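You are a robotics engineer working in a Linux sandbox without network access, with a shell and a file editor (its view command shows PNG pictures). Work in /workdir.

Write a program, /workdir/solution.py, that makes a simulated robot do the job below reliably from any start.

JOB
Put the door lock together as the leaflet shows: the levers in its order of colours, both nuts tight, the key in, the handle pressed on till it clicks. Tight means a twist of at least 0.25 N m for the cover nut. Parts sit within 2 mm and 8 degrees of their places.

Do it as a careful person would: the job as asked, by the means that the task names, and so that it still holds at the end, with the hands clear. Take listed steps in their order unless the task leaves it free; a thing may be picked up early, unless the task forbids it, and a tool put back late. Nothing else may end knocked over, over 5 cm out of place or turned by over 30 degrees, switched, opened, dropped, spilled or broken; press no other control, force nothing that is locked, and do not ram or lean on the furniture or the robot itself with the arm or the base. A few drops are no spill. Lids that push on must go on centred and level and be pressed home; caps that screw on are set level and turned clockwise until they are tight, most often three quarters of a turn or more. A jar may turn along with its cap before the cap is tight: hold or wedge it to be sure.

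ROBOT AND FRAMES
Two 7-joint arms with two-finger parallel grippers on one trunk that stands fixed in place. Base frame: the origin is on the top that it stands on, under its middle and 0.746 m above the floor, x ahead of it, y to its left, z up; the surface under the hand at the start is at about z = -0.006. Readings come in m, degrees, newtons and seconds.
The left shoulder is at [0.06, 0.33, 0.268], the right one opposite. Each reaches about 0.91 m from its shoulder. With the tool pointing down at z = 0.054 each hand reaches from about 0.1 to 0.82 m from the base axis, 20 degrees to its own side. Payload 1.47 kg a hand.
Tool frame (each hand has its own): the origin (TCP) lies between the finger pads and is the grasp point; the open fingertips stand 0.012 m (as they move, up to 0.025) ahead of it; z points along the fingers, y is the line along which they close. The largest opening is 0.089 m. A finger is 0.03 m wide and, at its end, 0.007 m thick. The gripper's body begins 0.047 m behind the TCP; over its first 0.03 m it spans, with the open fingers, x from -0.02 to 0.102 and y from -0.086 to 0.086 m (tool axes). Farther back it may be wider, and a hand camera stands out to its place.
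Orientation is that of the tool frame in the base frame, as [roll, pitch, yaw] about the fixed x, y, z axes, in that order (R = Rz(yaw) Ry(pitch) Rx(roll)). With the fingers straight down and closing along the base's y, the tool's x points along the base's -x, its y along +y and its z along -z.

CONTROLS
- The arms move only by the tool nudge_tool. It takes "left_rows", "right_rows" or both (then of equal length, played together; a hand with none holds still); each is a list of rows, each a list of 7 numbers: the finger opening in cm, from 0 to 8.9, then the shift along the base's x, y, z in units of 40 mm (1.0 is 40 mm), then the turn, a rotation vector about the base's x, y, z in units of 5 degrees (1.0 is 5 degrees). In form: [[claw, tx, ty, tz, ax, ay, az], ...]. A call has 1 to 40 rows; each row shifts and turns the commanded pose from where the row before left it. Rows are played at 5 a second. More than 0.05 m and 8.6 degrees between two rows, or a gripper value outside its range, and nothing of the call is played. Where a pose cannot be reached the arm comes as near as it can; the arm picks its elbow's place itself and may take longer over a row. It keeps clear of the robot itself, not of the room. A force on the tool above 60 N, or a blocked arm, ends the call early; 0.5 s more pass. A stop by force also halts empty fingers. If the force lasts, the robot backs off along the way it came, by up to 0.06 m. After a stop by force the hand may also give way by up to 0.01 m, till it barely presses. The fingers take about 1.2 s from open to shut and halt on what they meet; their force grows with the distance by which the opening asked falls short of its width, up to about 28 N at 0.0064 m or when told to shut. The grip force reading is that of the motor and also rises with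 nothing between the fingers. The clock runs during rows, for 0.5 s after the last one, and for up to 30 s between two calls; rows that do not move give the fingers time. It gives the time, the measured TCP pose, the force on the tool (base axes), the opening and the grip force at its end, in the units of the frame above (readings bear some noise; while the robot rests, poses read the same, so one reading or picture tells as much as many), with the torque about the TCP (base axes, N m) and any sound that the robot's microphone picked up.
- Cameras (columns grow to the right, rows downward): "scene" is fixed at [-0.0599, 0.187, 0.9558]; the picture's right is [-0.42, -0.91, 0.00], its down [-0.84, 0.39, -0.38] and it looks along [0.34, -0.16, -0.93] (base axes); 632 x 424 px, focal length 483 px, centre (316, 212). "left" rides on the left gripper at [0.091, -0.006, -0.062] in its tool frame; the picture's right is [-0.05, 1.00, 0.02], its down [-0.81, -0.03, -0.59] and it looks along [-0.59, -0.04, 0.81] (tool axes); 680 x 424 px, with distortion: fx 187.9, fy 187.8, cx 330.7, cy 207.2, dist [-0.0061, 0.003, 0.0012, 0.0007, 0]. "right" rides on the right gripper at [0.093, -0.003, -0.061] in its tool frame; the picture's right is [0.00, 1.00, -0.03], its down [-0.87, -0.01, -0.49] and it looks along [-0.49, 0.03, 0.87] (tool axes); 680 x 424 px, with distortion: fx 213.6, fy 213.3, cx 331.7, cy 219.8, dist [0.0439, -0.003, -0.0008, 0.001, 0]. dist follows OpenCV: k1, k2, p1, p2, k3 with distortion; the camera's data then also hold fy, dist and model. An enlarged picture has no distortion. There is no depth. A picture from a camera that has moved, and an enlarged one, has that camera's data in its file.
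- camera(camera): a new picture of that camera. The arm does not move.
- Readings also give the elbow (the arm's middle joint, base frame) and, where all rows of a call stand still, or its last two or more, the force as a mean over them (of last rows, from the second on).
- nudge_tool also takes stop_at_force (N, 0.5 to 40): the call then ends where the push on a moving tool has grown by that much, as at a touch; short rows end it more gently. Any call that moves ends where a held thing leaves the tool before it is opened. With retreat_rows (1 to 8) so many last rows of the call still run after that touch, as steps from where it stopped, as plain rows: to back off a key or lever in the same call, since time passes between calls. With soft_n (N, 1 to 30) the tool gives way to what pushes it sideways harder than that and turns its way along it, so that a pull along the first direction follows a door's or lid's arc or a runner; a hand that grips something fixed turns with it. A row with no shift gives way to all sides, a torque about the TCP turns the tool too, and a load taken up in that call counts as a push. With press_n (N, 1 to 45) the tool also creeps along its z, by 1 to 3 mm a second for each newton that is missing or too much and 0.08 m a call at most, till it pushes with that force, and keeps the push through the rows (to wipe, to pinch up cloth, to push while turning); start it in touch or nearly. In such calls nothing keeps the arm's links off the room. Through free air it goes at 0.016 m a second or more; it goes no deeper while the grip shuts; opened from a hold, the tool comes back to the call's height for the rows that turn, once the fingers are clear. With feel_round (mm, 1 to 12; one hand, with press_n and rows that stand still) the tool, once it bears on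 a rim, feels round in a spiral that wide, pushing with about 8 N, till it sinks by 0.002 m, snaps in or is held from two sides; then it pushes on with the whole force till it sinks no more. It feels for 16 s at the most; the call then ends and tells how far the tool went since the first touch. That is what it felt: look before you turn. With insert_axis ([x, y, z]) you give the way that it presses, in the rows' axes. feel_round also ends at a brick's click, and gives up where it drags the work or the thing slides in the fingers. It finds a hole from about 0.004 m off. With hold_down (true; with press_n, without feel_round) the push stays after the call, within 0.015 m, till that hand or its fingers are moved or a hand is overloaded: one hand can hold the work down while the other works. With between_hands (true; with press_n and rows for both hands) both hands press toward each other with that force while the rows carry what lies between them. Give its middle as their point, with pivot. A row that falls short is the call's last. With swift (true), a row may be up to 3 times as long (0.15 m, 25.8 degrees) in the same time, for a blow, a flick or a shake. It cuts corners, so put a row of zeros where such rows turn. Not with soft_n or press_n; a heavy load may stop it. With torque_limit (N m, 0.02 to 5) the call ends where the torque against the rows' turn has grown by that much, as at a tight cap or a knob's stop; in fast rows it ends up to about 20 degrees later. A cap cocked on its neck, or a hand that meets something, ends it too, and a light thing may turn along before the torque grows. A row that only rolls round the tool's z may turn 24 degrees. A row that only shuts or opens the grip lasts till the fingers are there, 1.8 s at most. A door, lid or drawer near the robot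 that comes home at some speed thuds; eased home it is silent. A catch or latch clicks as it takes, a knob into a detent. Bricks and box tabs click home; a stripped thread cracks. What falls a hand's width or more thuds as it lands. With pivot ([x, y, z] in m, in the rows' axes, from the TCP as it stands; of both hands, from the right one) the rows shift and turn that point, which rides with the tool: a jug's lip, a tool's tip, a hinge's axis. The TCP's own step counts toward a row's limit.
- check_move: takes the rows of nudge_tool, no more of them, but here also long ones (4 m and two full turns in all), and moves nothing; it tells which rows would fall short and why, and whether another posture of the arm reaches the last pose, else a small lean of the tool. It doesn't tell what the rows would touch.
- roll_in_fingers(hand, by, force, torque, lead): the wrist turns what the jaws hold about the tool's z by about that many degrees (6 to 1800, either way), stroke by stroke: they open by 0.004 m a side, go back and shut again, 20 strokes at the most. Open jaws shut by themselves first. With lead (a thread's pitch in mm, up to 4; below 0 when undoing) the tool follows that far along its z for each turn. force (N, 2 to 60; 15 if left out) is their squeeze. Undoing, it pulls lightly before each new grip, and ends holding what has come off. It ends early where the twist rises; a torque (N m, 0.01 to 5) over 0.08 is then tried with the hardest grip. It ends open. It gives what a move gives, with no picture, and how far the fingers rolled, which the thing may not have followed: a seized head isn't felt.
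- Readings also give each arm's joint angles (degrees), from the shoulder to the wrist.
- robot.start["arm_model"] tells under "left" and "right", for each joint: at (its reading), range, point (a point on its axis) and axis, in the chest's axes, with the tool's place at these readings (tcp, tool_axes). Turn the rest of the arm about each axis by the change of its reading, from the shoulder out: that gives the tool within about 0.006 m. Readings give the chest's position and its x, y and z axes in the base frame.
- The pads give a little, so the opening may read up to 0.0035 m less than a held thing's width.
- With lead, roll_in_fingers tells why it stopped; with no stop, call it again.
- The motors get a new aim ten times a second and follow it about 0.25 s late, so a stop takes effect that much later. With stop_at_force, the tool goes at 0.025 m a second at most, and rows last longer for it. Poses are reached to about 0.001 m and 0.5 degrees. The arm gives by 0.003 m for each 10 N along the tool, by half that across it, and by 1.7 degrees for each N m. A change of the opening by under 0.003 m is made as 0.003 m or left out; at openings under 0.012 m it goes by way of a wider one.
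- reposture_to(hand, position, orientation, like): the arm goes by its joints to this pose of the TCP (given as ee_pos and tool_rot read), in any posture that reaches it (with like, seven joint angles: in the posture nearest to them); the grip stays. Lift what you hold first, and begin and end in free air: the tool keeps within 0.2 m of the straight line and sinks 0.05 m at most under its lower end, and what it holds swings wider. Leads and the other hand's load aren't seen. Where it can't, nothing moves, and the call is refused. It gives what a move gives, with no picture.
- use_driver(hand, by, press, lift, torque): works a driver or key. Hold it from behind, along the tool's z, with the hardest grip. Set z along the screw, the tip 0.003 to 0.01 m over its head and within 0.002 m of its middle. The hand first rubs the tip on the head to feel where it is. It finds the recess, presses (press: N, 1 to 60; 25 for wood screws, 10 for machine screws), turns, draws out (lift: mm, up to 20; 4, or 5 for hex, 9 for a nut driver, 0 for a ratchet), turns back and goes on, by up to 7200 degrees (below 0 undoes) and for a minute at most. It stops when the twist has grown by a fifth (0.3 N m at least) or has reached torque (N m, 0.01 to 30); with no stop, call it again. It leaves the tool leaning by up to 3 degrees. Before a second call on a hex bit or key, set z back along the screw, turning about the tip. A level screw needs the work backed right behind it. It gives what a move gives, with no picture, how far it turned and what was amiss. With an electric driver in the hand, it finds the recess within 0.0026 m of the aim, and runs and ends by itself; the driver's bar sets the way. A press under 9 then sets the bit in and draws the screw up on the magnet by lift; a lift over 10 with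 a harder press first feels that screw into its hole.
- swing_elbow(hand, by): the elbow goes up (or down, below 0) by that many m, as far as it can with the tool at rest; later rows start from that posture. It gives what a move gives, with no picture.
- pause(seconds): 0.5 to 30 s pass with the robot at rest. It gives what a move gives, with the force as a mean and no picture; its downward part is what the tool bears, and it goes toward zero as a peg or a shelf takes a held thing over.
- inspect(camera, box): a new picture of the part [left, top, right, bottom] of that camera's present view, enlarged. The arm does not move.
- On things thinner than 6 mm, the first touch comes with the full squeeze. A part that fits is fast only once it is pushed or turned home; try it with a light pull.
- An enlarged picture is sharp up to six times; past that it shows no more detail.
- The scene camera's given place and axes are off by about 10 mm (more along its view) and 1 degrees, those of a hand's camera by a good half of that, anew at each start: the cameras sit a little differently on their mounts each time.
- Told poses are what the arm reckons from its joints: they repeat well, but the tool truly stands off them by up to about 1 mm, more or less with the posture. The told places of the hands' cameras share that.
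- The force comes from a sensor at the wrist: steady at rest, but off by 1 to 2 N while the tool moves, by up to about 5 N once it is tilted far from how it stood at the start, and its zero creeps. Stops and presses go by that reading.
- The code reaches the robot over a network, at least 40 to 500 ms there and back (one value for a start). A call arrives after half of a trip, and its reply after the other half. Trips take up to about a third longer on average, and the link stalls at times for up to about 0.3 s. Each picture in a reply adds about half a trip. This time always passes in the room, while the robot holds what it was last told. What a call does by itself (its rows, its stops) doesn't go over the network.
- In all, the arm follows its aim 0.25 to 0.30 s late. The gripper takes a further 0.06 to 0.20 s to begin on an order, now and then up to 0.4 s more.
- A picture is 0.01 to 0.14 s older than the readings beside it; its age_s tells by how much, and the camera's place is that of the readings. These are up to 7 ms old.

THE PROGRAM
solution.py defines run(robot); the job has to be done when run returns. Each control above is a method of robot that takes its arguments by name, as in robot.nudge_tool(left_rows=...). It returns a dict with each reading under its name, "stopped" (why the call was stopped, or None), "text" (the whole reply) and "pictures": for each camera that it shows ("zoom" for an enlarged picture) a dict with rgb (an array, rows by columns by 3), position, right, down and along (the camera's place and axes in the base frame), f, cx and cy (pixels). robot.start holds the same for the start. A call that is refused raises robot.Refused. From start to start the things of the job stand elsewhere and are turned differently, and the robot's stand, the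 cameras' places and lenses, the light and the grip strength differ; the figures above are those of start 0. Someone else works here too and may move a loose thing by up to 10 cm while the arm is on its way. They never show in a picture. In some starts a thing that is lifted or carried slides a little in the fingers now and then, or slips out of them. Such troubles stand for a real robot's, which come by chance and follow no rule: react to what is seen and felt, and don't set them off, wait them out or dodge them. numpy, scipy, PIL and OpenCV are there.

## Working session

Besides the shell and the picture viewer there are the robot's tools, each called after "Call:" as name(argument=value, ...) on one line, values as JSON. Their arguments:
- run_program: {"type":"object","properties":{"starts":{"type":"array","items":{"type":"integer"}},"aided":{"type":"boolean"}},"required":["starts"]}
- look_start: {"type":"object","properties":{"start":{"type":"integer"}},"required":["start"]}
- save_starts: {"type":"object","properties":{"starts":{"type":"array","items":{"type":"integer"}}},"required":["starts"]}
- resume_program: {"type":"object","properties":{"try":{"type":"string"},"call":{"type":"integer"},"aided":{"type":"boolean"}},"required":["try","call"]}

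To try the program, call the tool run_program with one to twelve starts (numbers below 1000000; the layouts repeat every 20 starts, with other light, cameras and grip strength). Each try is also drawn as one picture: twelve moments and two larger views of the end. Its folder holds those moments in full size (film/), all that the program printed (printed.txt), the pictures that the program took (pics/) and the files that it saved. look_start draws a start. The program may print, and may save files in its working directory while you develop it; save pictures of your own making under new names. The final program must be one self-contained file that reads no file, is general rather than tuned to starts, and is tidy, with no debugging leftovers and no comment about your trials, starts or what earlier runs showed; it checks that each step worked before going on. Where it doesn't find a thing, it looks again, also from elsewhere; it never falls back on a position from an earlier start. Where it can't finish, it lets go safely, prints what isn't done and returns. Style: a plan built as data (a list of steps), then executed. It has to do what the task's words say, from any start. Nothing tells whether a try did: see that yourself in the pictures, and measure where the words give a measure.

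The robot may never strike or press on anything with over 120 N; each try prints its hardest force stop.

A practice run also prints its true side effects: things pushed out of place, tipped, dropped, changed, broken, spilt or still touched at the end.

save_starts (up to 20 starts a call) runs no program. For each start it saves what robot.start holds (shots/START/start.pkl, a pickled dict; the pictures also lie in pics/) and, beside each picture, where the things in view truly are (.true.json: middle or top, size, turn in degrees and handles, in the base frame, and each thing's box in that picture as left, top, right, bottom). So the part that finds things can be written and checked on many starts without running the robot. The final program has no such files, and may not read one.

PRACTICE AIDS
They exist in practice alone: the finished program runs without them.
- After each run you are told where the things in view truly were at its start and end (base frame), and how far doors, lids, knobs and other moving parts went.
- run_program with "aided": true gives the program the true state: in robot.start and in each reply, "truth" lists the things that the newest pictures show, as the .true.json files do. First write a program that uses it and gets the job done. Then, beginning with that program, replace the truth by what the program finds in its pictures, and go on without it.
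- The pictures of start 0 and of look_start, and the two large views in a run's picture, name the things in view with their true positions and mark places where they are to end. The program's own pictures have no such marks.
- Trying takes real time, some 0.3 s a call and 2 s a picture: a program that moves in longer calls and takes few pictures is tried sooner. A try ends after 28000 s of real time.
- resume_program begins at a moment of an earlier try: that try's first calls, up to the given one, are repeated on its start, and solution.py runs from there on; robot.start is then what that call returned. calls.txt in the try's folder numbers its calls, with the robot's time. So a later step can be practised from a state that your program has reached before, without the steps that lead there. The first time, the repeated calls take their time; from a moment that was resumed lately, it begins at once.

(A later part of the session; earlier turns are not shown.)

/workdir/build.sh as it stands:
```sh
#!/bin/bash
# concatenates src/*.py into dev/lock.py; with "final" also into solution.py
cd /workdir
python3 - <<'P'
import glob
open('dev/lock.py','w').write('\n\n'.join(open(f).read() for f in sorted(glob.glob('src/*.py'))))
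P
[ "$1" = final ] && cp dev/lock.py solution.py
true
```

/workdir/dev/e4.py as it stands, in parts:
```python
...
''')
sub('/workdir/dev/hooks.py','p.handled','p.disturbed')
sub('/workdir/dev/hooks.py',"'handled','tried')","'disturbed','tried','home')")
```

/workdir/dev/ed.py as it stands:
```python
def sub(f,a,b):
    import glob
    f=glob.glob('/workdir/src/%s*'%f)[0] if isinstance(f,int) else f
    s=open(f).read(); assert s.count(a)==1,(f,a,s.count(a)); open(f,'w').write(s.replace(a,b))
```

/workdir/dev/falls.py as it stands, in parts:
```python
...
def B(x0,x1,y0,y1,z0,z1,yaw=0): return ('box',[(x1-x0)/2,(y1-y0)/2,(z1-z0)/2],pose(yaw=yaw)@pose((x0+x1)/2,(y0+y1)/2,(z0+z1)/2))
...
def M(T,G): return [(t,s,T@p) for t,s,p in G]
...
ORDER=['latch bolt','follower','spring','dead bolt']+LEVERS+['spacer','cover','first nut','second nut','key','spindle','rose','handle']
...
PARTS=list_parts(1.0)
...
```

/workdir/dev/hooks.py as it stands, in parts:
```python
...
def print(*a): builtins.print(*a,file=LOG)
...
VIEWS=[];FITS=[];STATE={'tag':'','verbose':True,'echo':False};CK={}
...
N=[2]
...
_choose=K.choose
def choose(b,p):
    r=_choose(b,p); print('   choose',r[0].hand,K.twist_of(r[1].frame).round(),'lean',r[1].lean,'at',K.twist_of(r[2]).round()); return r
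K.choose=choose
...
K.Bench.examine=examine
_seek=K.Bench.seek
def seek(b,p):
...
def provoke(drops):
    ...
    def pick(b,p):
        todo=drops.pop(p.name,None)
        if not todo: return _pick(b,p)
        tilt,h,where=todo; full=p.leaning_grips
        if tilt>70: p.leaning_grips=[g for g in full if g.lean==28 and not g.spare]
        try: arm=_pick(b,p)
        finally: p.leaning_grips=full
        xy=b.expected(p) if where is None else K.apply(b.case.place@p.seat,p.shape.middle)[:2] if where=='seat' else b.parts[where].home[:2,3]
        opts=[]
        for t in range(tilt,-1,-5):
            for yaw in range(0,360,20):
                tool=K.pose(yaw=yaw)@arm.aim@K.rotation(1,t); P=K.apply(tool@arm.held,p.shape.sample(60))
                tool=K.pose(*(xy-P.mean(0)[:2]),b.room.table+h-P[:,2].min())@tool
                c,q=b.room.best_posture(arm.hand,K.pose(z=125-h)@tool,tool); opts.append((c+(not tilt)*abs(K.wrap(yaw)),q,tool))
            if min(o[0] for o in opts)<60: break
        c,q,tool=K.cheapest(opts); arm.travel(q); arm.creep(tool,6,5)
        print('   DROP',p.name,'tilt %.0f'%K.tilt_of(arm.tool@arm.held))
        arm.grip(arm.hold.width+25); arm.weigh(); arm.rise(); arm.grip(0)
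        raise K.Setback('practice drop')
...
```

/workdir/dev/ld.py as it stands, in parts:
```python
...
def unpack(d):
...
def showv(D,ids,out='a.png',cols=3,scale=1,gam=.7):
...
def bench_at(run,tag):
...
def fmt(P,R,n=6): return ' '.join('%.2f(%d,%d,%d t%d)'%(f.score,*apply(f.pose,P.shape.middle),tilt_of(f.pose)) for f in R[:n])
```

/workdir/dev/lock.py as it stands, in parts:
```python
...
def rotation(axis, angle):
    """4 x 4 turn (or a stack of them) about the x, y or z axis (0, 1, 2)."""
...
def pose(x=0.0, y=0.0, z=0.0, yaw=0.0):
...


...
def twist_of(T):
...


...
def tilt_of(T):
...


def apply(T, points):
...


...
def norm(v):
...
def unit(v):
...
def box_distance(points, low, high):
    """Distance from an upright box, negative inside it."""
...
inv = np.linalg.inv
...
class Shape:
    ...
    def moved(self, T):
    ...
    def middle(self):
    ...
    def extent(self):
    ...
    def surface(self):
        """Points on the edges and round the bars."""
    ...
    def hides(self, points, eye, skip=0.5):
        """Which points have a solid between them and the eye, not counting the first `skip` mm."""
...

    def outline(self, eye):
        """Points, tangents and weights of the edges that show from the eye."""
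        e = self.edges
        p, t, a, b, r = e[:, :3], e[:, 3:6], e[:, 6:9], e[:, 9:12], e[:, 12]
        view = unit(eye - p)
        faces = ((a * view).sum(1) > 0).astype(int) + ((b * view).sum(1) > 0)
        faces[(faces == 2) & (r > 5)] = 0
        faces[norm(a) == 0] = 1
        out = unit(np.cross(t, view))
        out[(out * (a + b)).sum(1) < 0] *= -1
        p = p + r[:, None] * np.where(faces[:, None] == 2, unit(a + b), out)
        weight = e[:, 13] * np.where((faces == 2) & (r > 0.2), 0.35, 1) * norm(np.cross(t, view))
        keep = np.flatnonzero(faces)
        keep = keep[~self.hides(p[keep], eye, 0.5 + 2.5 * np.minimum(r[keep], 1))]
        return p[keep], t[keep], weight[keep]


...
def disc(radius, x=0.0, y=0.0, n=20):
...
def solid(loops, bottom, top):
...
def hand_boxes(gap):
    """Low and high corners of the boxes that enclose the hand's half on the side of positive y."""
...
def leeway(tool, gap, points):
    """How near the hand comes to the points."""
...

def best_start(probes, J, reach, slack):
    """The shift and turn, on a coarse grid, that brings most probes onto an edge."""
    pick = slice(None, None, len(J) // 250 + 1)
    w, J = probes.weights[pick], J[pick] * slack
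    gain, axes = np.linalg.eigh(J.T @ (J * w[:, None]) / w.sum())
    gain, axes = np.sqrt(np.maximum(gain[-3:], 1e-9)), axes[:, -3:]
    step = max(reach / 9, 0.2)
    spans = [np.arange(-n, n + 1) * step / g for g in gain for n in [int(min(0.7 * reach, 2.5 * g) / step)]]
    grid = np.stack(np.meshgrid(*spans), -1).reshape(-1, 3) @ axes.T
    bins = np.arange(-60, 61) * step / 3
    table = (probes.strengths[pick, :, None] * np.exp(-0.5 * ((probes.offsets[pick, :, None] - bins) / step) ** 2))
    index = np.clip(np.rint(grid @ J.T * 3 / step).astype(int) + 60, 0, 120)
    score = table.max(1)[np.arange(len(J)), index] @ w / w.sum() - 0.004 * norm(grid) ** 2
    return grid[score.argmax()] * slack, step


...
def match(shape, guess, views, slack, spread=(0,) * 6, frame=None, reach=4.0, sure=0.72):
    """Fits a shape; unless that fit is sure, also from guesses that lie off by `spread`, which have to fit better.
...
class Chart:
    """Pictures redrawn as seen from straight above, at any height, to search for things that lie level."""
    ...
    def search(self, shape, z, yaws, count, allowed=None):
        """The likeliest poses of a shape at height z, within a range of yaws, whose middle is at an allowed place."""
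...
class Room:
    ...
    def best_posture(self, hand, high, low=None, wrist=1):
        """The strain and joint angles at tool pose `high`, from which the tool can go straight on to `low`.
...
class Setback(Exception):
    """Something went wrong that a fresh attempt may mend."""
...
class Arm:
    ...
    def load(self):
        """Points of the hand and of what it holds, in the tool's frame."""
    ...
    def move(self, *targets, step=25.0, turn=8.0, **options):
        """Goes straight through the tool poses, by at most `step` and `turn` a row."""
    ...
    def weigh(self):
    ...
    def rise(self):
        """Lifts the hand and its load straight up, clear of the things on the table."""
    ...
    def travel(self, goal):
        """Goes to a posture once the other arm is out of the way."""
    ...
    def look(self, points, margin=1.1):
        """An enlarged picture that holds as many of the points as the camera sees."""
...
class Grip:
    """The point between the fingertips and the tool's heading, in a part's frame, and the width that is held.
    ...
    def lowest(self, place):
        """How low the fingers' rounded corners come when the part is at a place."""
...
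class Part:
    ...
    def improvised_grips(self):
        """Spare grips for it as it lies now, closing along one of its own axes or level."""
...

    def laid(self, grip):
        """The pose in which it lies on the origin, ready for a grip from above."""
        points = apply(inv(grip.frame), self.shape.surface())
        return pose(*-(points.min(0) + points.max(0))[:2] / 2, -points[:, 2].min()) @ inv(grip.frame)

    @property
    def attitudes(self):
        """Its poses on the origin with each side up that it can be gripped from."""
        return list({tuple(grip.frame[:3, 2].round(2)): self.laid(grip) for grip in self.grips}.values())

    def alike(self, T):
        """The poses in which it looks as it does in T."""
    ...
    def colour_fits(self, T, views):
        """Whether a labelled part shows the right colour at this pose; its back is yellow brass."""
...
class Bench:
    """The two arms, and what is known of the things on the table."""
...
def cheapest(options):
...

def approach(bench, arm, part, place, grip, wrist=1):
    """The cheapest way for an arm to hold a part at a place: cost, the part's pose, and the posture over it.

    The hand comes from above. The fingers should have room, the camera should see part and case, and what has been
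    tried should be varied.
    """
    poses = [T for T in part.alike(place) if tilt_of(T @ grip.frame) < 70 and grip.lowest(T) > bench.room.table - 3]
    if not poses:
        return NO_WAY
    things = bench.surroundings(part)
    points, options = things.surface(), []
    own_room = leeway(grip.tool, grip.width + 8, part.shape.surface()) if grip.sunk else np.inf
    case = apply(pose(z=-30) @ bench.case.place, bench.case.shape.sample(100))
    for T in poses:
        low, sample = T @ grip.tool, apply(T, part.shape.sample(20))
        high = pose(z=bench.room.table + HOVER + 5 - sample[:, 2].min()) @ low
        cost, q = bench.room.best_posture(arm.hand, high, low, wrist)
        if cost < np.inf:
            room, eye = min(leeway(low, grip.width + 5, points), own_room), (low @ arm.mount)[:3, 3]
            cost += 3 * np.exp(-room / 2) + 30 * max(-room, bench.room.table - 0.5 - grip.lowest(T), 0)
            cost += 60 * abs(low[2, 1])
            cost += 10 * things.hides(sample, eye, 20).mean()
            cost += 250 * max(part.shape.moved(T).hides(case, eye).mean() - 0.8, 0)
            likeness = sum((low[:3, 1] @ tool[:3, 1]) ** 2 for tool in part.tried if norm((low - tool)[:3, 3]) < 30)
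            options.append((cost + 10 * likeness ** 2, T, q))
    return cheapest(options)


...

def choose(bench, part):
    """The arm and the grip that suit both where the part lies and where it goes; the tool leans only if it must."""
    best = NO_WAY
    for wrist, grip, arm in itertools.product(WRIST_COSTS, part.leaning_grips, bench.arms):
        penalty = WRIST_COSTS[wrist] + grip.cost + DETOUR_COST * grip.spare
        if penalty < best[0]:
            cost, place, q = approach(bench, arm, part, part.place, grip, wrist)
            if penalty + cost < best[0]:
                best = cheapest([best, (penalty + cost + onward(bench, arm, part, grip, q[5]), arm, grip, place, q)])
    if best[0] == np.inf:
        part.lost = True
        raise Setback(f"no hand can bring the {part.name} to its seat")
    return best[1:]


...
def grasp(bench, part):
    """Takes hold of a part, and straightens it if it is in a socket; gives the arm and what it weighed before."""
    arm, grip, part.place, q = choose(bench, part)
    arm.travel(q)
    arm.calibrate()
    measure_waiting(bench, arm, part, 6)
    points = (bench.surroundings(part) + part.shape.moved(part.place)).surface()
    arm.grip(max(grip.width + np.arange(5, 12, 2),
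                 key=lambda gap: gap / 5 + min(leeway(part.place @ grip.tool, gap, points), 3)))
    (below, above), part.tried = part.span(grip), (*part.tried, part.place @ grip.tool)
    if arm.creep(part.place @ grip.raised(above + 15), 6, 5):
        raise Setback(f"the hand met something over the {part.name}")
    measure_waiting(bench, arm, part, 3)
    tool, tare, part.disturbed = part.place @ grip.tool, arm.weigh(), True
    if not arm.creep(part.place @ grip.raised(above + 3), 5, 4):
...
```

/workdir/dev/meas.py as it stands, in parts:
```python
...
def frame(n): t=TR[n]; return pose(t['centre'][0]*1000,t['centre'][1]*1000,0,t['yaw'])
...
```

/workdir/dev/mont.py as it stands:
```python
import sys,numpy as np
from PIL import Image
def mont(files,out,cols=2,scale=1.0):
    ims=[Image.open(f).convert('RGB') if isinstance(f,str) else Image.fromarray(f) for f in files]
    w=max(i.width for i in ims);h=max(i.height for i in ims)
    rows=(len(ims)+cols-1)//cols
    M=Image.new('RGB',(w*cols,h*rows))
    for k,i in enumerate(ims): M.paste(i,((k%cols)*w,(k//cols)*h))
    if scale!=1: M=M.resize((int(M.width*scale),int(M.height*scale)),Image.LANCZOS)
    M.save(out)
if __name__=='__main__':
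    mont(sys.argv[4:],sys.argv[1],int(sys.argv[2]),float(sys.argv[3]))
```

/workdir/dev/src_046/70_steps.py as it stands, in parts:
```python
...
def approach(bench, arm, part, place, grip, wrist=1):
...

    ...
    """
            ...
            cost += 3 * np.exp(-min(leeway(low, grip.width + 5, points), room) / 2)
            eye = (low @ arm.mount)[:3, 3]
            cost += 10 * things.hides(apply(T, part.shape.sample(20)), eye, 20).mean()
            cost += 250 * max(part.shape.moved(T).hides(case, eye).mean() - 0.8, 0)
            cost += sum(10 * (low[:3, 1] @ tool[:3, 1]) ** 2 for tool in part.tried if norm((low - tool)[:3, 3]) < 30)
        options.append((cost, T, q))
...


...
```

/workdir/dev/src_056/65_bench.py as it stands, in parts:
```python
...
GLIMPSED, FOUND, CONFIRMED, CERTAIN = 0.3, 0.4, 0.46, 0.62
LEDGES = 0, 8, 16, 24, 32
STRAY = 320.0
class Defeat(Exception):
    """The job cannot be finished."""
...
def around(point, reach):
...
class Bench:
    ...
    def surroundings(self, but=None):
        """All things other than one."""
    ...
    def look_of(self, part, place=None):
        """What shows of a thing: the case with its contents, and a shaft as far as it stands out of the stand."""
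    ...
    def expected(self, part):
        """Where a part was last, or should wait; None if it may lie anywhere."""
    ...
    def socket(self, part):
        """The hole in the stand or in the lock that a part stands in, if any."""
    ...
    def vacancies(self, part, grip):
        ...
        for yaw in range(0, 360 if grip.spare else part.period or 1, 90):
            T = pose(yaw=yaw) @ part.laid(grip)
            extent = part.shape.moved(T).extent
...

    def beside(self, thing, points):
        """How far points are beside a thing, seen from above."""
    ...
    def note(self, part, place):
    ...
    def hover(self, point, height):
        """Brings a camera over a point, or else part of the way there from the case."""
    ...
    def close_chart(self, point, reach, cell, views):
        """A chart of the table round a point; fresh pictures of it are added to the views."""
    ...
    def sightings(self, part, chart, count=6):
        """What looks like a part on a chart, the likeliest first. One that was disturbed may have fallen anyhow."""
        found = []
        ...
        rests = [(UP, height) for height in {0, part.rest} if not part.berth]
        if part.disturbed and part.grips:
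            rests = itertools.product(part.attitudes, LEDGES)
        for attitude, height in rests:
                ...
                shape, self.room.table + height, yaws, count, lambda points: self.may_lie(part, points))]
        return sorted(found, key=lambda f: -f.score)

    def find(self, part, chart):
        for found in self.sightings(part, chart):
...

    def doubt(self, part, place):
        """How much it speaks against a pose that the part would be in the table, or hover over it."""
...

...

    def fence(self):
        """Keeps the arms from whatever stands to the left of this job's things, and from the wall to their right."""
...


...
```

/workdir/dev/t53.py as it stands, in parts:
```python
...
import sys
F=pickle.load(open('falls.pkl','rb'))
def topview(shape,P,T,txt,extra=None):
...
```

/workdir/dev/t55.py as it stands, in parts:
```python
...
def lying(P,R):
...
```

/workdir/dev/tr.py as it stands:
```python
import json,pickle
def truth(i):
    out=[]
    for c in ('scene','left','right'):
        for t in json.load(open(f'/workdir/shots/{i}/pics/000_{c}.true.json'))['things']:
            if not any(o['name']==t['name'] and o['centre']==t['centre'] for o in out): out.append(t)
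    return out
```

```bash
cd /workdir/dev && export OMP_NUM_THREADS=1 && python3 - <<'E'
from ed import sub
sub(40,'''def best_start(probes''','''def ranked(fits):
    return sorted(fits, key=lambda found: -found.score)


def best_start(probes''')
sub(45,'''        return sorted(found, key=lambda f: -f.score)
''','''        return ranked(found)


def tumbled_fits(shape, attitudes, views, point, reach):
    """Searches each picture round a point for a shape in many attitudes; all together tell its height."""
    fits, slack = [], (3, 3, 4, 8, 8, 4)
    for view in views:
        chart = Chart([view], point - reach, point + reach, max(0.9, shape.extent.max() / 70))
        guesses = (guess @ attitude for attitude in attitudes for lying in [shape.moved(attitude)]
                   for guess in chart.search(lying, point[2] - lying.middle[2], (0, 360), 2)[::2])
        for glimpse in ranked(match(shape, guess, [view], (2, 2, 1, 8, 8, 5), sure=0) for guess in guesses)[:25]:
            ray = unit(view.camera[:3, 3] - apply(glimpse.pose, shape.middle))
            fits += [match(shape, pose(*ray * up) @ glimpse.pose, views, slack, sure=0) for up in (-9, 0, 9, 18)]
    return [match(shape, found.pose, views, slack, (0, 0, 0, 10, 10, 0)) for found in ranked(fits)[:12]]
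''')
sub(60,'''    def laid(self, grip):
        """The pose in which it lies on the origin, ready for a grip from above."""
        points = apply(inv(grip.frame), self.shape.surface())
        return pose(*-(points.min(0) + points.max(0))[:2] / 2, -points[:, 2].min()) @ inv(grip.frame)

    @property
    def attitudes(self):
        """Its poses on the origin with each side up that it can be gripped from."""
        return list({tuple(grip.frame[:3, 2].round(2)): self.laid(grip) for grip in self.grips}.values())
''','''    def laid(self, frame):
        """The pose in which it lies on the origin with one of its frames upright."""
        points = apply(inv(frame), self.shape.surface())
        return pose(*-(points.min(0) + points.max(0))[:2] / 2, -points[:, 2].min()) @ inv(frame)

    @property
    def attitudes(self):
        """Its poses on the origin with each side up that it can be gripped from."""
        return list({tuple(grip.frame[:3, 2].round(2)): self.laid(grip.frame) for grip in self.grips}.values())

    @property
    def tumbles(self):
        """Its turns with any side up, evenly spread."""
        return [rotation(0, tilt) @ pose(yaw=yaw) for tilt in range(0, 181, 18)
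                for yaw in np.linspace(0, self.period, int(self.period / 20 * np.sin(np.radians(tilt))) + 1, False)]

    @property
    def fallen(self):
        """Whether it may have fallen, and then lie anyhow."""
        return self.disturbed and bool(self.grips)
''')
sub(65,"part.laid(grip)","part.laid(grip.frame)")
sub(65,'''"""What looks like a part on a chart, the likeliest first. One that was disturbed may have fallen anyhow."""''','''"""What looks like a part on a chart, the likeliest first."""''')
sub(65,'''        if part.disturbed and part.grips:
            rests = itertools''','''        if part.fallen:
            rests = itertools''')
sub(65,'''        return sorted(found, key=lambda f: -f.score)

    def find''','''        return ranked(found)

    def find''')
s=open('../src/65_bench.py').read()
a=s.index('    def doubt(self'); b=s.index('    def fence(self')
s=s[:a]+'''    def judged(self, part, found, views):
        """A fit, marked down if the part would be in the table or hover over it, or shows the wrong colour."""
        points = apply(found.pose, part.shape.surface())
        height = points[:, 2].min() - self.room.table
        borne = any(not thing.lost and self.beside(thing, points).min() < 0 for thing in (self.case, self.stand))
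        doubt = 0.3 * (height < -3) + 0.15 * (not borne and height > 3 + (0 if part.berth else part.rest))
        return replace(found, score=(found.score - doubt) * part.colour_fits(found.pose, views))

    def circle(self, point, reach):
        """Pictures of the place round a point from three sides."""
        return [self.hover(spot, 235).look(around(point, reach), 1.0) for spot in disc(65, *point[:2], 3)]

    def examine(self, part, point):
        """The best fit of a part at a point, level or askew."""
        reach, slack = norm(part.shape.extent) / 2 + 8, (3, 3, 4, part.wobble, part.wobble, 4)
        views, fits = self.circle(point, reach), []
        for view in views:
            fits += self.sightings(part, Chart([view], point - reach, point + reach, reach / 60), 1)[:4]
        fits = ranked(match(self.look_of(part, f.pose), f.pose, views, slack) for f in fits)
        if part.fallen:
            for level in {round(tilt_of(f.pose) / 90): f for f in fits[::-1]}.values():
                askew = match(part.shape, level.pose, views, (3, 3, 4, 8, 8, 4), (0, 0, 6, 16, 16, 0))
                fits.append(replace(askew, score=askew.score - ASKEW))
        return ranked(self.judged(part, found, views) for found in fits)[0]

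    def rummage(self, part, spot):
        """The best fit of a part that lies at any angle on other things, not in them: from afar, then from close by."""
        point, things = np.r_[spot, self.room.table + 15], self.surroundings(part)
        for reach in (100, norm(part.shape.extent) / 2 + 8):
            views, fits = self.circle(point, reach), []
            for found in tumbled_fits(part.shape, part.tumbles, views, point, reach):
                sunk = things.holds(apply(pose(z=1.5) @ found.pose, part.shape.surface())).mean()
                fits.append(self.judged(part, replace(found, score=found.score - ASKEW - sunk), views))
            point = apply(ranked(fits)[0].pose, part.shape.middle)
        return ranked(fits)[0]

    def finds(self, part, spot, views, examined):
        """The fits of a part at the likeliest points round a spot that have not been examined yet."""
        def promise(found):
            return found.score - norm(apply(found.pose, part.shape.middle)[:2] - spot) / 1500

        chart, limit = self.close_chart(spot, 180, 1.0, views), len(examined) + 3
        for found in sorted(self.sightings(part, chart), key=promise, reverse=True):
            point = apply(found.pose, part.shape.middle)
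            new = len(examined) < limit and all(norm((point - other)[:2]) > 12 for other in examined)
            if new and found.score > GLIMPSED and part.colour_fits(found.pose, views):
                examined.append(point)
                yield self.examine(part, point)
        if part.fallen:
            yield self.rummage(part, spot)

    def seek(self, part):
        """Looks for a lost part, round where it is expected and in the case, or else all over the bench."""
        last, case, views, examined, best = self.expected(part), self.expected(self.case), [], [], Fit(None)
        if last is None:
            spots = [(x, case[1] + y) for y in (-130, 130, 400, -400) for x in (440, 190)]
        else:
            spots = [last, *[case] * int(25 < norm(case - last) < STRAY), *disc(130, *last, 5)]
        for spot, enough in zip(spots, CONFIRMED + np.linspace(0.05, -0.01, len(spots))):
            with contextlib.suppress(Setback):
                for found in self.finds(part, spot, views, examined):
                    best = ranked([best, found])[0]
                    if best.score > CERTAIN:
                        break
            if best.score > enough:
                self.note(part, best.pose)
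                return self.fence()
            part.disturbed = True
        raise Defeat(f"the {part.name} is nowhere to be found")

'''+s[b:]
s=s.replace('''LEDGES = 0''','''ASKEW = 0.06
LEDGES = 0''')
open('../src/65_bench.py','w').write(s)
sub(30,'''    def outline(self, eye):''','''    def holds(self, points):
        """Which points lie inside a solid."""
        return self.hides(points, points + 0.01, 0)

    def outline(self, eye):''')
sub(70,'''def approach(bench, arm, part, place, grip, wrist=1):
    """The cheapest way for an arm to hold a part at a place: cost, the part's pose, and the posture over it.

    The hand comes from above. The fingers should have room, the camera should see part and case, and what has been
    tried should be varied.
    """
''','''def hindrance(bench, part, place, grip, points):
    """The cost of a grip that has little room among the points or over the table, or is like one that was tried."""
    tool = place @ grip.tool
    room = leeway(tool, grip.width + 5, points)
    if grip.sunk:
        room = min(room, leeway(grip.tool, grip.width + 8, part.shape.surface()))
    likeness = sum((tool[:3, 1] @ tried[:3, 1]) ** 2 for tried in part.tried if norm((tool - tried)[:3, 3]) < 30)
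    return (3 * np.exp(-room / 2) + 30 * max(-room, 0) * max(-room, 1)
            + 30 * max(bench.room.table - 0.5 - grip.lowest(place), 0) + 60 * abs(tool[2, 1]) + 10 * likeness ** 2)


def approach(bench, arm, part, place, grip, wrist=1):
    """The cheapest way for an arm to hold a part at a place: cost, the part's pose, and the posture over it.

    The hand comes from above, and the camera should see part and case.
    """
''')
sub(70,'''    own_room = leeway(grip.tool, grip.width + 8, part.shape.surface()) if grip.sunk else np.inf
''','')
sub(70,'''            room, eye = min(leeway(low, grip.width + 5, points), own_room), (low @ arm.mount)[:3, 3]
            cost += 3 * np.exp(-room / 2) + 30 * max(-room, bench.room.table - 0.5 - grip.lowest(T), 0)
            cost += 60 * abs(low[2, 1])
            cost += 10 * things.hides(sample, eye, 20).mean()
            cost += 250 * max(part.shape.moved(T).hides(case, eye).mean() - 0.8, 0)
            likeness = sum((low[:3, 1] @ tool[:3, 1]) ** 2 for tool in part.tried if norm((low - tool)[:3, 3]) < 30)
            options.append((cost + 10 * likeness ** 2, T, q))
''','''            eye = (low @ arm.mount)[:3, 3]
            cost += hindrance(bench, part, T, grip, points) + 10 * things.hides(sample, eye, 20).mean()
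            options.append((cost + 250 * max(part.shape.moved(T).hides(case, eye).mean() - 0.8, 0), T, q))
''')
sub(70,'''def choose(bench, part):
    """The arm and the grip that suit both where the part lies and where it goes; the tool leans only if it must."""
    best = NO_WAY
    for wrist, grip, arm in itertools.product(WRIST_COSTS, part.leaning_grips, bench.arms):
''','''def improvise(bench, part):
    """The most promising spare grips for a part that may lie anyhow."""
    points = bench.surroundings(part).surface()
    points = points[bench.beside(part, points) < 60]
    options = part.improvised_grips() if part.fallen and bench.socket(part) is None else []
    return sorted(options, key=lambda grip: grip.cost + hindrance(bench, part, part.place, grip, points))[:12]


def choose(bench, part):
    """The arm and the grip that suit both where the part lies and where it goes; the tool leans only if it must."""
    best = NO_WAY
    for wrist, grip, arm in itertools.product(WRIST_COSTS, part.leaning_grips + improvise(bench, part), bench.arms):
''')
sub(70,"np.arange(5, 12, 2)","np.arange(3, 12, 2)")
E
grep -n "key=lambda f: \|\.laid(" ../src/*.py; cat ../src/75_nuts.py | head -50; cat sum.sh
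```

```text
../src/55_arm.py:212:        best = max((fit(fingers, start, views, slack, 8) for start in starts), key=lambda f: f.score)
../src/60_parts.py:166:        return list({tuple(grip.frame[:3, 2].round(2)): self.laid(grip.frame) for grip in self.grips}.values())
../src/65_bench.py:86:            T = pose(yaw=yaw) @ part.laid(grip.frame)
# ---------------------------------------------------------------- tightening a nut

TIGHT = 0.25
STROKE = 90


def pressing_tools(bench, nut):
    """Poses in which shut fingers, leaning away from the nut, hover over a corner of the cover."""
    points = bench.surroundings().surface()
    points = points[points[:, 2] > bench.room.table + LID + 3]
    body = list(itertools.product((-20, 102), (-45, 45), (-47, -100)))
    for corner in np.array(rectangle(-58, 58, -36, 36)):
        away = corner - nut.seat[:2, 3]
        for swing, lean, roll in itertools.product((-60, -30, 0, 30, 60), (20, 35, 50), range(0, 360, 30)):
            tool = (bench.case.place @ pose(*corner, LID + 16, np.degrees(np.arctan2(away[1], away[0])) + swing)
                    @ rotation(1, lean) @ DOWN @ pose(z=-fingertip(0), yaw=roll))
            if norm(away) > 60 and apply(tool, body)[:, 2].min() > bench.room.table + 42:
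                if leeway(pose(z=-12) @ tool, 0, points) > 10:
                    yield tool


def choose_stances(bench, nut):
    """The stances of the arm that turns the nut and of the one that keeps the lock from turning."""
    home = bench.case.place @ pose(z=-THREAD) @ nut.seat
    turning, pressing = [T @ nut.grips[0].tool for T in nut.alike(home)], list(pressing_tools(bench, nut))
    options = [team for arm in bench.arms
               for team in teams(stances(bench, arm, turning, roll=STROKE), stances(bench, arm.other, pressing))]
    for _, turner, holder in sorted(options, key=lambda option: option[0])[:30]:
        hand = holder.arm.hand
        if route(bench.room, hand, HOME[hand], holder.outside, BARE_HAND, turner.spheres):
            return turner, holder
    raise Setback(f"there is no room for both hands at the {nut.name}")


@contextlib.contextmanager
def taking(stance):
    """The arm comes to its stance, and leaves it by the way it came whatever happens there."""
    arm = stance.arm
    arm.go(stance.outside)
    outside, opening = arm.aim, arm.opening
    try:
        yield
    finally:
        arm.grip(opening)
        arm.lift_off()
        arm.move(outside)


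def hold_down(arm, tool):
    """Presses on the cover with shut fingers; the push lasts until that hand moves again."""
#!/bin/bash
# sum.sh RUN: setbacks, sounds, slips per start
for d in /workdir/runs/$1*; do echo "--- $(basename $d)"; awk '/^== /{tag=$0; sub(/ cpu.*/,"",tag)} /Trying|Setback|LOOSE|EXAMINED|MEETING|DROP|together|Stopped|heard|left the tool|feel_round|REFUSED|GAVE/{if(tag!=last){print tag; last=tag}; l=$0; if(l==prev){n++} else {print substr(l,1,'${2:-170}')}; prev=l}' $d/log.txt; done
```

```bash
cd /workdir && grep -n "def rummage\|def improvise\|def hindrance\|def tumbled_fits\|def holds" src/*.py && ./build.sh && cd dev && export OMP_NUM_THREADS=1 && python3 - <<'E'
s=open('hooks.py').read()
if 'RUMMAGED' not in s:
    s=s.replace('''_seek=K.Bench.seek''','''_ru=K.Bench.rummage
def rummage(b,p,point):
    t=time.process_time(); f=_ru(b,p,point); print('   EXAMINED/RUMMAGED %s at'%p.name,point.round(),'-> %.2f'%f.score,K.apply(f.pose,p.shape.middle).round(1),'up',f.pose[2,:3],'low %.1f'%(K.apply(f.pose,p.shape.surface())[:,2].min()-b.room.table),'v%d %.0fs'%(len(VIEWS)-1,time.process_time()-t)); return f
K.Bench.rummage=rummage
_seek=K.Bench.seek''')
    s=s.replace('''        todo=drops.pop(p.name,None)
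        if not todo: return _pick(b,p)
        tilt,h,where=todo; full=p.leaning_grips''','''        todo=drops.get(p.name)
        if not todo or b.beside(b.case,K.apply(p.place,p.shape.middle))<5: return _pick(b,p)
        tilt,h,where=todo[0] if isinstance(todo,list) else todo; full=p.leaning_grips''')
    s=s.replace('''        xy=b.expected(p) if where is None else''','''        if arm.hold.spare: return arm
        drops[p.name]=todo[1:] if isinstance(todo,list) else None
        if isinstance(where,tuple):
            T=b.case.place@K.pose(*where[:2],h,where[2])@K.pose(*-p.shape.middle); opts=[]
            for A in p.alike(T):
                tool=A@K.inv(arm.held)@K.rotation(1,tilt); opts.append((*b.room.best_posture(arm.hand,K.pose(z=130-h)@tool,tool),tool))
            c,q,tool=K.cheapest(opts)
            if c==np.inf: return arm
            arm.travel(q); arm.move(tool); print('   DROP',p.name,where)
            arm.grip(arm.hold.width+25); arm.weigh(); arm.rise(); arm.grip(0)
            raise K.Setback('practice drop')
        xy=b.expected(p) if where is None else''')
    s=s.replace('''    r=_choose(b,p); print('   choose',r[0].hand,K.twist_of(r[1].frame).round(),'lean',r[1].lean,'at',K.twist_of(r[2]).round()); return r''','''    if p.fallen: CK['choose %d'%len(VIEWS)]=pickle.dumps(dict(bench=b,N=N[0],part=p.name))
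    t=time.process_time(); r=_choose(b,p); print('   CHOOSE' if p.fallen else '   choose',r[0].hand,K.twist_of(r[1].frame).round(),'lean',r[1].lean,'w %.1f cost %.0f'%(r[1].width,r[1].cost),'SPARE'*r[1].spare,'room %.1f'%K.leeway(r[2]@r[1].tool,r[1].width+5,b.surroundings(p).surface()),'at',K.twist_of(r[2]).round(),'v%d %.0fs'%(len(VIEWS),time.process_time()-t)); return r''')
    open('hooks.py','w').write(s)
E
sed -i 's/|MEETING|/|MEETING|CHOOSE|/' sum.sh
cat > t56.py <<'E'
from ld import *
import lock as K
for run,tag,n,T in (('056_start113','seek 85','first lever',None),('056_start110','seek 79','follower',1)):
    b=bench_at(run,tag);P=b.parts[n];P.lost=False;P.tried=()
    if T:
        D=load(56,110);views=[unpack(D['views'][i]) for i in (86,87,88)];t=time.time()
        F=ranked(tumbled_fits(P.shape,P.tumbles,views,np.array([265,15,10.]),40));print(fmt(P,F),len(P.tumbles),time.time()-t);P.place=F[0].pose
        print('sunk',[b.surroundings(P).holds(apply(pose(z=1.5)@f.pose,P.shape.surface())).mean().round(2) for f in F])
    t=time.time();pts=b.surroundings(P).surface()
    for g in improvise(b,P): print(twist_of(g.frame).round(),round(g.width,1),round(g.cost),round(leeway(P.place@g.tool,g.width+5,pts),1),round(hindrance(b,P,P.place,g,pts)))
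    print(time.time()-t)
    arm,g,place,q=choose(b,P);print('->',arm.hand,twist_of(g.frame).round(),g.lean,g.width,g.spare,leeway(place@g.tool,g.width+5,pts),time.time()-t)
E
python3 t56.py
```

```text
src/30_shapes.py:76:    def holds(self, points):
src/45_search.py:92:def tumbled_fits(shape, attitudes, views, point, reach):
src/60_parts.py:140:    def improvised_grips(self):
src/65_bench.py:205:    def rummage(self, part, spot):
src/70_steps.py:12:def hindrance(bench, part, place, grip, points):
src/70_steps.py:71:def improvise(bench, part):
[-5. -0.  0. -0.  0. -0.] 24.5 24 -2.6 213
[ -5.  -0.   0.   0.   0. 180.] 24.5 24 -2.6 213
[ -5.  -0.   0.   0.  -0. 180.] 24.5 24 -2.6 213
[-5. -0.  0.  0.  0.  0.] 24.5 24 -2.6 213
[-8. -0.  0. -0.  0. -0.] 24.2 25 -2.8 252
[ -8.  -0.   0.   0.   0. 180.] 24.2 25 -2.8 252
[-8. -0.  0.  0.  0.  0.] 24.2 25 -2.8 253
[ -8.  -0.   0.   0.  -0. 180.] 24.2 25 -2.8 253
[34. -0.  0.  0.  0.  0.] 25.4 26 -3.7 432
[ 34.  -0.   0.   0.  -0. 180.] 25.4 26 -3.7 432
[ 37.   0.   0.   0.  -0. 180.] 25.4 26 -3.7 432
[37.  0.  0.  0.  0.  0.] 25.4 26 -3.7 432
1.734830379486084
-> right [ -5.  -0.   0.   0.   0. 180.] 0.0 24.48217212824958 True -2.5928692405398124 8.406541347503662
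0.67(254,24,0 t75) 0.66(250,24,15 t104) 0.64(254,23,0 t75) 0.64(254,23,0 t75) 0.63(254,25,0 t75) 0.62(254,24,0 t104) 121 34.744653940200806
sunk [np.float64(0.49), np.float64(0.39), np.float64(0.48), np.float64(0.48), np.float64(0.48), np.float64(0.49), np.float64(0.49), np.float64(0.48), np.float64(0.49), np.float64(0.37), np.float64(0.37), np.float64(0.5)]
[  6.   1.  11.  76.   7. -15.] 29.5 13 1.9 1
[   6.    1.   11.   10. -102.  131.] 29.5 13 1.9 1
[  9.   1.  10.  76.   7. -15.] 29.5 15 3.5 1
[   9.    1.   10.   10. -102.  131.] 29.5 15 3.5 1
[ 12.   1.   9.  76.   7. -15.] 29.5 16 3.5 1
[  12.    1.    9.   10. -102.  131.] 29.5 16 3.5 1
[11. -5. 13. 90. -2. -2.] 25.3 16 1.2 16
[  11.   -5.   13.   -3. -126.  126.] 25.3 16 1.2 16
[14. -5. 13. 90. -2. -2.] 25.3 17 1.7 16
[  14.   -5.   13.   -3. -126.  126.] 25.3 17 1.7 16
[15. -1. 13. 90. -2. -2.] 25.3 17 0.3 17
[  15.   -1.   13.   -3. -126.  126.] 25.3 17 0.3 17
2.217827081680298
-> left [  6.   1.  11.  76.   7. -15.] 0.0 29.522505341357363 True 1.913581852401819 16.29721236228943
```

```bash
cd /workdir/dev && export OMP_NUM_THREADS=1 && python3 - <<'E'
from ed import sub
sub(30,"points + 0.01, 0)","points + (0, 0, 0.01), 0)")
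sub(45,'''    """Searches each picture round a point for a shape in many attitudes; all together tell its height."""
    fits,''','''    """Searches each picture round a point for a shape in many attitudes; all together tell its height."""
    def in_sight(fits):
        most = max(found.seen for found in fits)
        return ranked(found for found in fits if found.seen >= 0.45 * most)

    fits,''')
sub(45,'''    return [match(shape, found.pose, views, slack, (0, 0, 0, 10, 10, 0)) for found in ranked(fits)[:12]]''','''    return in_sight([match(shape, found.pose, views, slack, (0, 0, 0, 10, 10, 0)) for found in in_sight(fits)[:12]])''')
E
../build.sh; python3 -c "
from ld import *
D=load(56,113); showv(D,[80,81,83,84],cols=2,scale=1)"
```

```text
(no output)
```

View /workdir/dev/a.png

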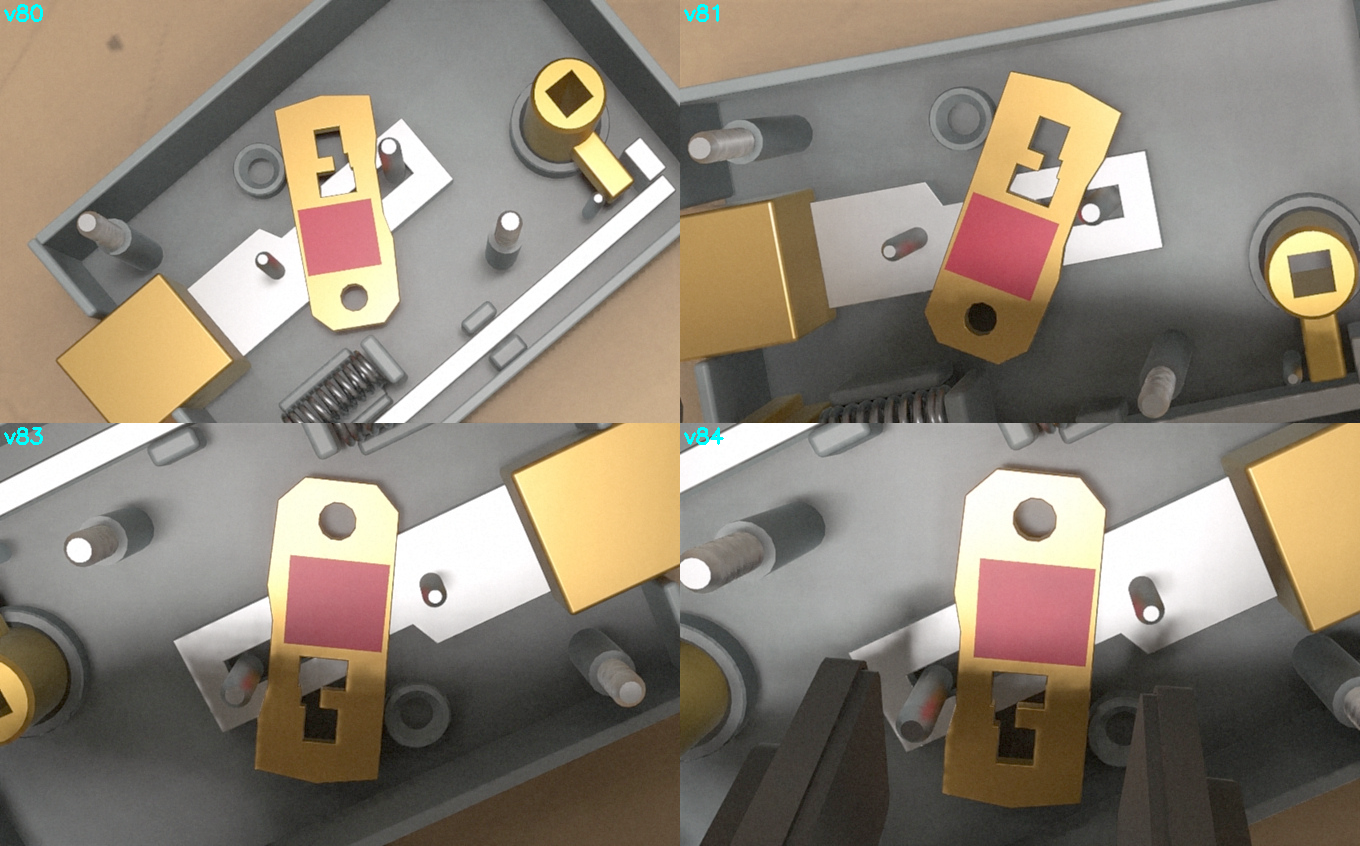

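```bash
cd /workdir/dev && export OMP_NUM_THREADS=1 && python3 - <<'E'
import re,glob,collections,numpy as np
W=collections.defaultdict(list)
for f in glob.glob('../runs/05[06]*/log.txt')+glob.glob('../runs/04[456]*/log.txt'):
    tag=None
    for l in open(f):
        if l.startswith('== '): tag=l[3:].split(' call')[0];P=[]
        m=re.search(r'pause .* F \[(.*?)\]',l)
        if m and tag and tag.startswith('set_in'):
            P.append(-float(m.group(1).split()[2]))
            if len(P)==2: W[tag].append(P[1]-P[0])
for k,v in W.items(): print(k,np.round([min(v),np.median(v),max(v)],1))
E
cat > t57.py <<'E'
from ld import *
from falls import ORDER,PARTS
from t53 import topview
import sys
F=pickle.load(open('falls.pkl','rb'))
@functools.lru_cache
def HB(gap): return hand_boxes(gap)
def lee(tool,gap,points):
    points=apply(inv(tool),points);points[:,1]=abs(points[:,1])
    near=points[np.all((points>(-28,-1,-108))&(points<(110,gap/2+50,33)),axis=1)];B=HB(gap)
    return box_distance(near[:,None],B[:,0],B[:,1]).min(initial=8)
def pushes(P):
    pts=apply(P.place,P.shape.surface());mid=pts.mean(0)
    for xy,yaw in itertools.product([mid[:2],*disc(8,*mid[:2],8),*disc(16,*mid[:2],12)],range(0,180,15)):
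        Fr=pose(*xy,0,yaw);q=apply(inv(Fr),pts);under=box_distance(q[:,:2],(-12,-6),(12,6))<0
        if under.sum()>20: yield Grip(inv(P.place)@Fr@pose(z=q[under,2].max()),0,cost=norm(xy-mid[:2])/4)
for name in sys.argv[1:]:
    P=PARTS[name];S=sum((PARTS[n].shape.moved(PARTS[n].seat) for n in ORDER[:ORDER.index(name)]),PARTS['case'].shape);pts=S.surface()
    for k,T in enumerate(F[name][:24]):
        P.place=T;t=time.time();near=pts[pts[:,2]>apply(T,P.shape.surface())[:,2].min()-2][::2]
        G=[g for g in list(P.improvised_grips())[::2] if g.lowest(T)>-.5];G=sorted(G,key=lambda g:g.cost)[:150];GT=[(g.tool,g.width+5) for g in G]
        room=lambda M:max([lee(M@T@tool,w,near) for tool,w in GT]+[-9])
        r0=room(pose())
        if r0>-.7: continue
        push=min(pushes(P),key=lambda g:g.cost+3*np.exp(-(r:=lee(T@g.tool,5,near))/2)+30*max(-r,0)*max(-r,1));tool=T@push.tool
        middle,points=pose(*apply(T,P.shape.middle)),apply(pose(z=1.5)@T,P.shape.surface());M=[]
        for way,turn in itertools.product(disc(1,n=12),(0,-1.5,1.5)):
            M+=itertools.takewhile(lambda m:S.holds(apply(m,points)).mean()<.01 and lee(m@tool,0,near)>0,(middle@pose(*way*l,0,turn*l)@inv(middle) for l in range(4,41,4)))
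        R=[room(m) for m in M];best=np.argmax(R) if R else None
        print(name,k,'tilt %d room %.1f push room %.1f moves %d'%(tilt_of(T),r0,lee(tool,0,near),len(M)),'-> %.1f'%max(R+[-9]),twist_of(inv(middle)@M[best]@middle)[[0,1,5]] if R else '','%.0fs'%(time.time()-t),flush=True)
E
(python3 t57.py "first lever" spring > o1.txt 2>&1 &  python3 t57.py "fourth lever" spacer > o2.txt 2>&1 & wait); cat o1.txt o2.txt
```

```text
set_in latch bolt [0.6 1.5 2.5]
set_in follower [0.2 0.6 1.1]
set_in spring [-0.4  0.2  0.7]
set_in dead bolt [0.  1.9 3.4]
set_in first lever [-0.1  0.4  0.8]
set_in second lever [0.  0.4 1. ]
set_in third lever [-0.2  0.4  1.1]
set_in fourth lever [0.1 0.4 0.7]
set_in spacer [-0.2  0.1  0.6]
set_in cover [1.4 2.7 6.3]
set_in first nut [-0.1  0.7  1.1]
set_in second nut [0.  0.5 0.9]
set_in key [0.2 0.4 1. ]
set_in spindle [-0.1  0.4  0.6]
set_in rose [0.1 0.3 0.7]
set_in handle [0.5 1.  1.5]
first lever 0 tilt 0 room -4.4 push room 2.8 moves 11 -> -2.1 [ 0.  8. 12.] 3s
first lever 5 tilt 168 room -1.2 push room 2.6 moves 26 -> -0.4 [ 6.93 -4.    0.  ] 8s
first lever 6 tilt 7 room -1.3 push room 1.6 moves 20 -> 1.1 [ 6.93  4.   12.  ] 12s
first lever 7 tilt 8 room -4.6 push room 3.4 moves 19 -> -2.0 [ 3.46 -2.    6.  ] 9s
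first lever 8 tilt 7 room -1.3 push room 3.0 moves 23 -> 2.1 [8. 0. 0.] 12s
first lever 11 tilt 51 room -1.5 push room 3.5 moves 14 -> 0.2 [-4.  0. -6.] 7s
first lever 15 tilt 11 room -1.0 push room 5.1 moves 21 -> -0.4 [ 0. -4.  6.] 7s
first lever 16 tilt 172 room -1.1 push room 1.8 moves 23 -> 1.6 [12.  0.  0.] 11s
first lever 20 tilt 160 room -2.4 push room 4.6 moves 39 -> 1.1 [-16.   0. -24.] 13s
spring 4 tilt 128 room -1.1 push room 6.3 moves 136 -> 6.8 [ 16.    27.71 -48.  ] 38s
spring 6 tilt 28 room -3.4 push room 1.1 moves 42 -> 4.6 [ -0. -28.   0.] 16s
spring 13 tilt 23 room -1.7 push room 1.2 moves 60 -> 5.0 [ 20.   -34.64 -60.  ] 11s
spring 22 tilt 119 room -1.4 push room 6.0 moves 92 -> 5.9 [-18.    31.18  54.  ] 23s
fourth lever 2 tilt 144 room -4.1 push room 4.7 moves 4 -> -4.1 [3.46 2.   0.  ] 4s
fourth lever 5 tilt 34 room -3.8 push room 2.1 moves 8 -> -3.5 [-0. -4.  6.] 6s
fourth lever 7 tilt 138 room -3.3 push room 5.5 moves 15 -> -1.0 [-16.   0.   0.] 8s
fourth lever 12 tilt 29 room -0.8 push room 2.7 moves 9 -> -0.8 [-3.46 -2.    0.  ] 6s
fourth lever 15 tilt 145 room -4.0 push room 3.4 moves 13 -> -3.3 [  4.    -6.93 -12.  ] 8s
fourth lever 16 tilt 152 room -1.0 push room 2.2 moves 35 -> 4.3 [-40.   0.   0.] 9s
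fourth lever 22 tilt 17 room -4.8 push room 6.6 moves 34 -> 0.6 [-6.93 -4.   12.  ] 16s
spacer 0 tilt 0 room -4.2 push room 1.8 moves 44 -> -0.2 [-24.   0. -36.] 24s
spacer 1 tilt 90 room -3.7 push room 0.8 moves 56 -> 0.8 [-6.   10.39  0.  ] 33s
spacer 2 tilt 0 room -2.7 push room 1.6 moves 33 -> 0.2 [-4.   -6.93 12.  ] 20s
spacer 4 tilt 90 room -4.5 push room 0.1 moves 23 -> -2.5 [-16.   0. -24.] 12s
spacer 7 tilt 180 room -3.2 push room -4.5 moves 0 -> -9.0  1s
spacer 8 tilt 120 room -1.1 push room -0.2 moves 0 -> -9.0  1s
spacer 9 tilt 90 room -2.2 push room -0.5 moves 0 -> -9.0  1s
spacer 10 tilt 0 room -2.7 push room 3.1 moves 55 -> 0.6 [-10.39  -6.   -18.  ] 33s
spacer 11 tilt 180 room -3.8 push room -3.1 moves 0 -> -9.0  1s
spacer 12 tilt 0 room -3.7 push room -0.2 moves 1 -> -4.2 [ 2.   -3.46  6.  ] 2s
spacer 13 tilt 180 room -5.2 push room 1.8 moves 8 -> -4.4 [ 0.  4. -6.] 6s
spacer 14 tilt 180 room -3.1 push room -4.5 moves 0 -> -9.0  2s
spacer 15 tilt 0 room -1.9 push room 5.7 moves 65 -> 0.5 [-4.  0.  6.] 37s
spacer 16 tilt 0 room -4.0 push room 1.5 moves 35 -> 0.2 [-24.   0. -36.] 21s
spacer 19 tilt 90 room -3.7 push room 1.8 moves 40 -> -1.6 [-16.   0.  24.] 21s
spacer 22 tilt 90 room -2.2 push room 2.5 moves 62 -> 1.3 [-34.64  20.   -60.  ] 23s
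spacer 23 tilt 0 room -2.8 push room 4.4 moves 61 -> 0.1 [-6.93  4.    0.  ] 35s
```

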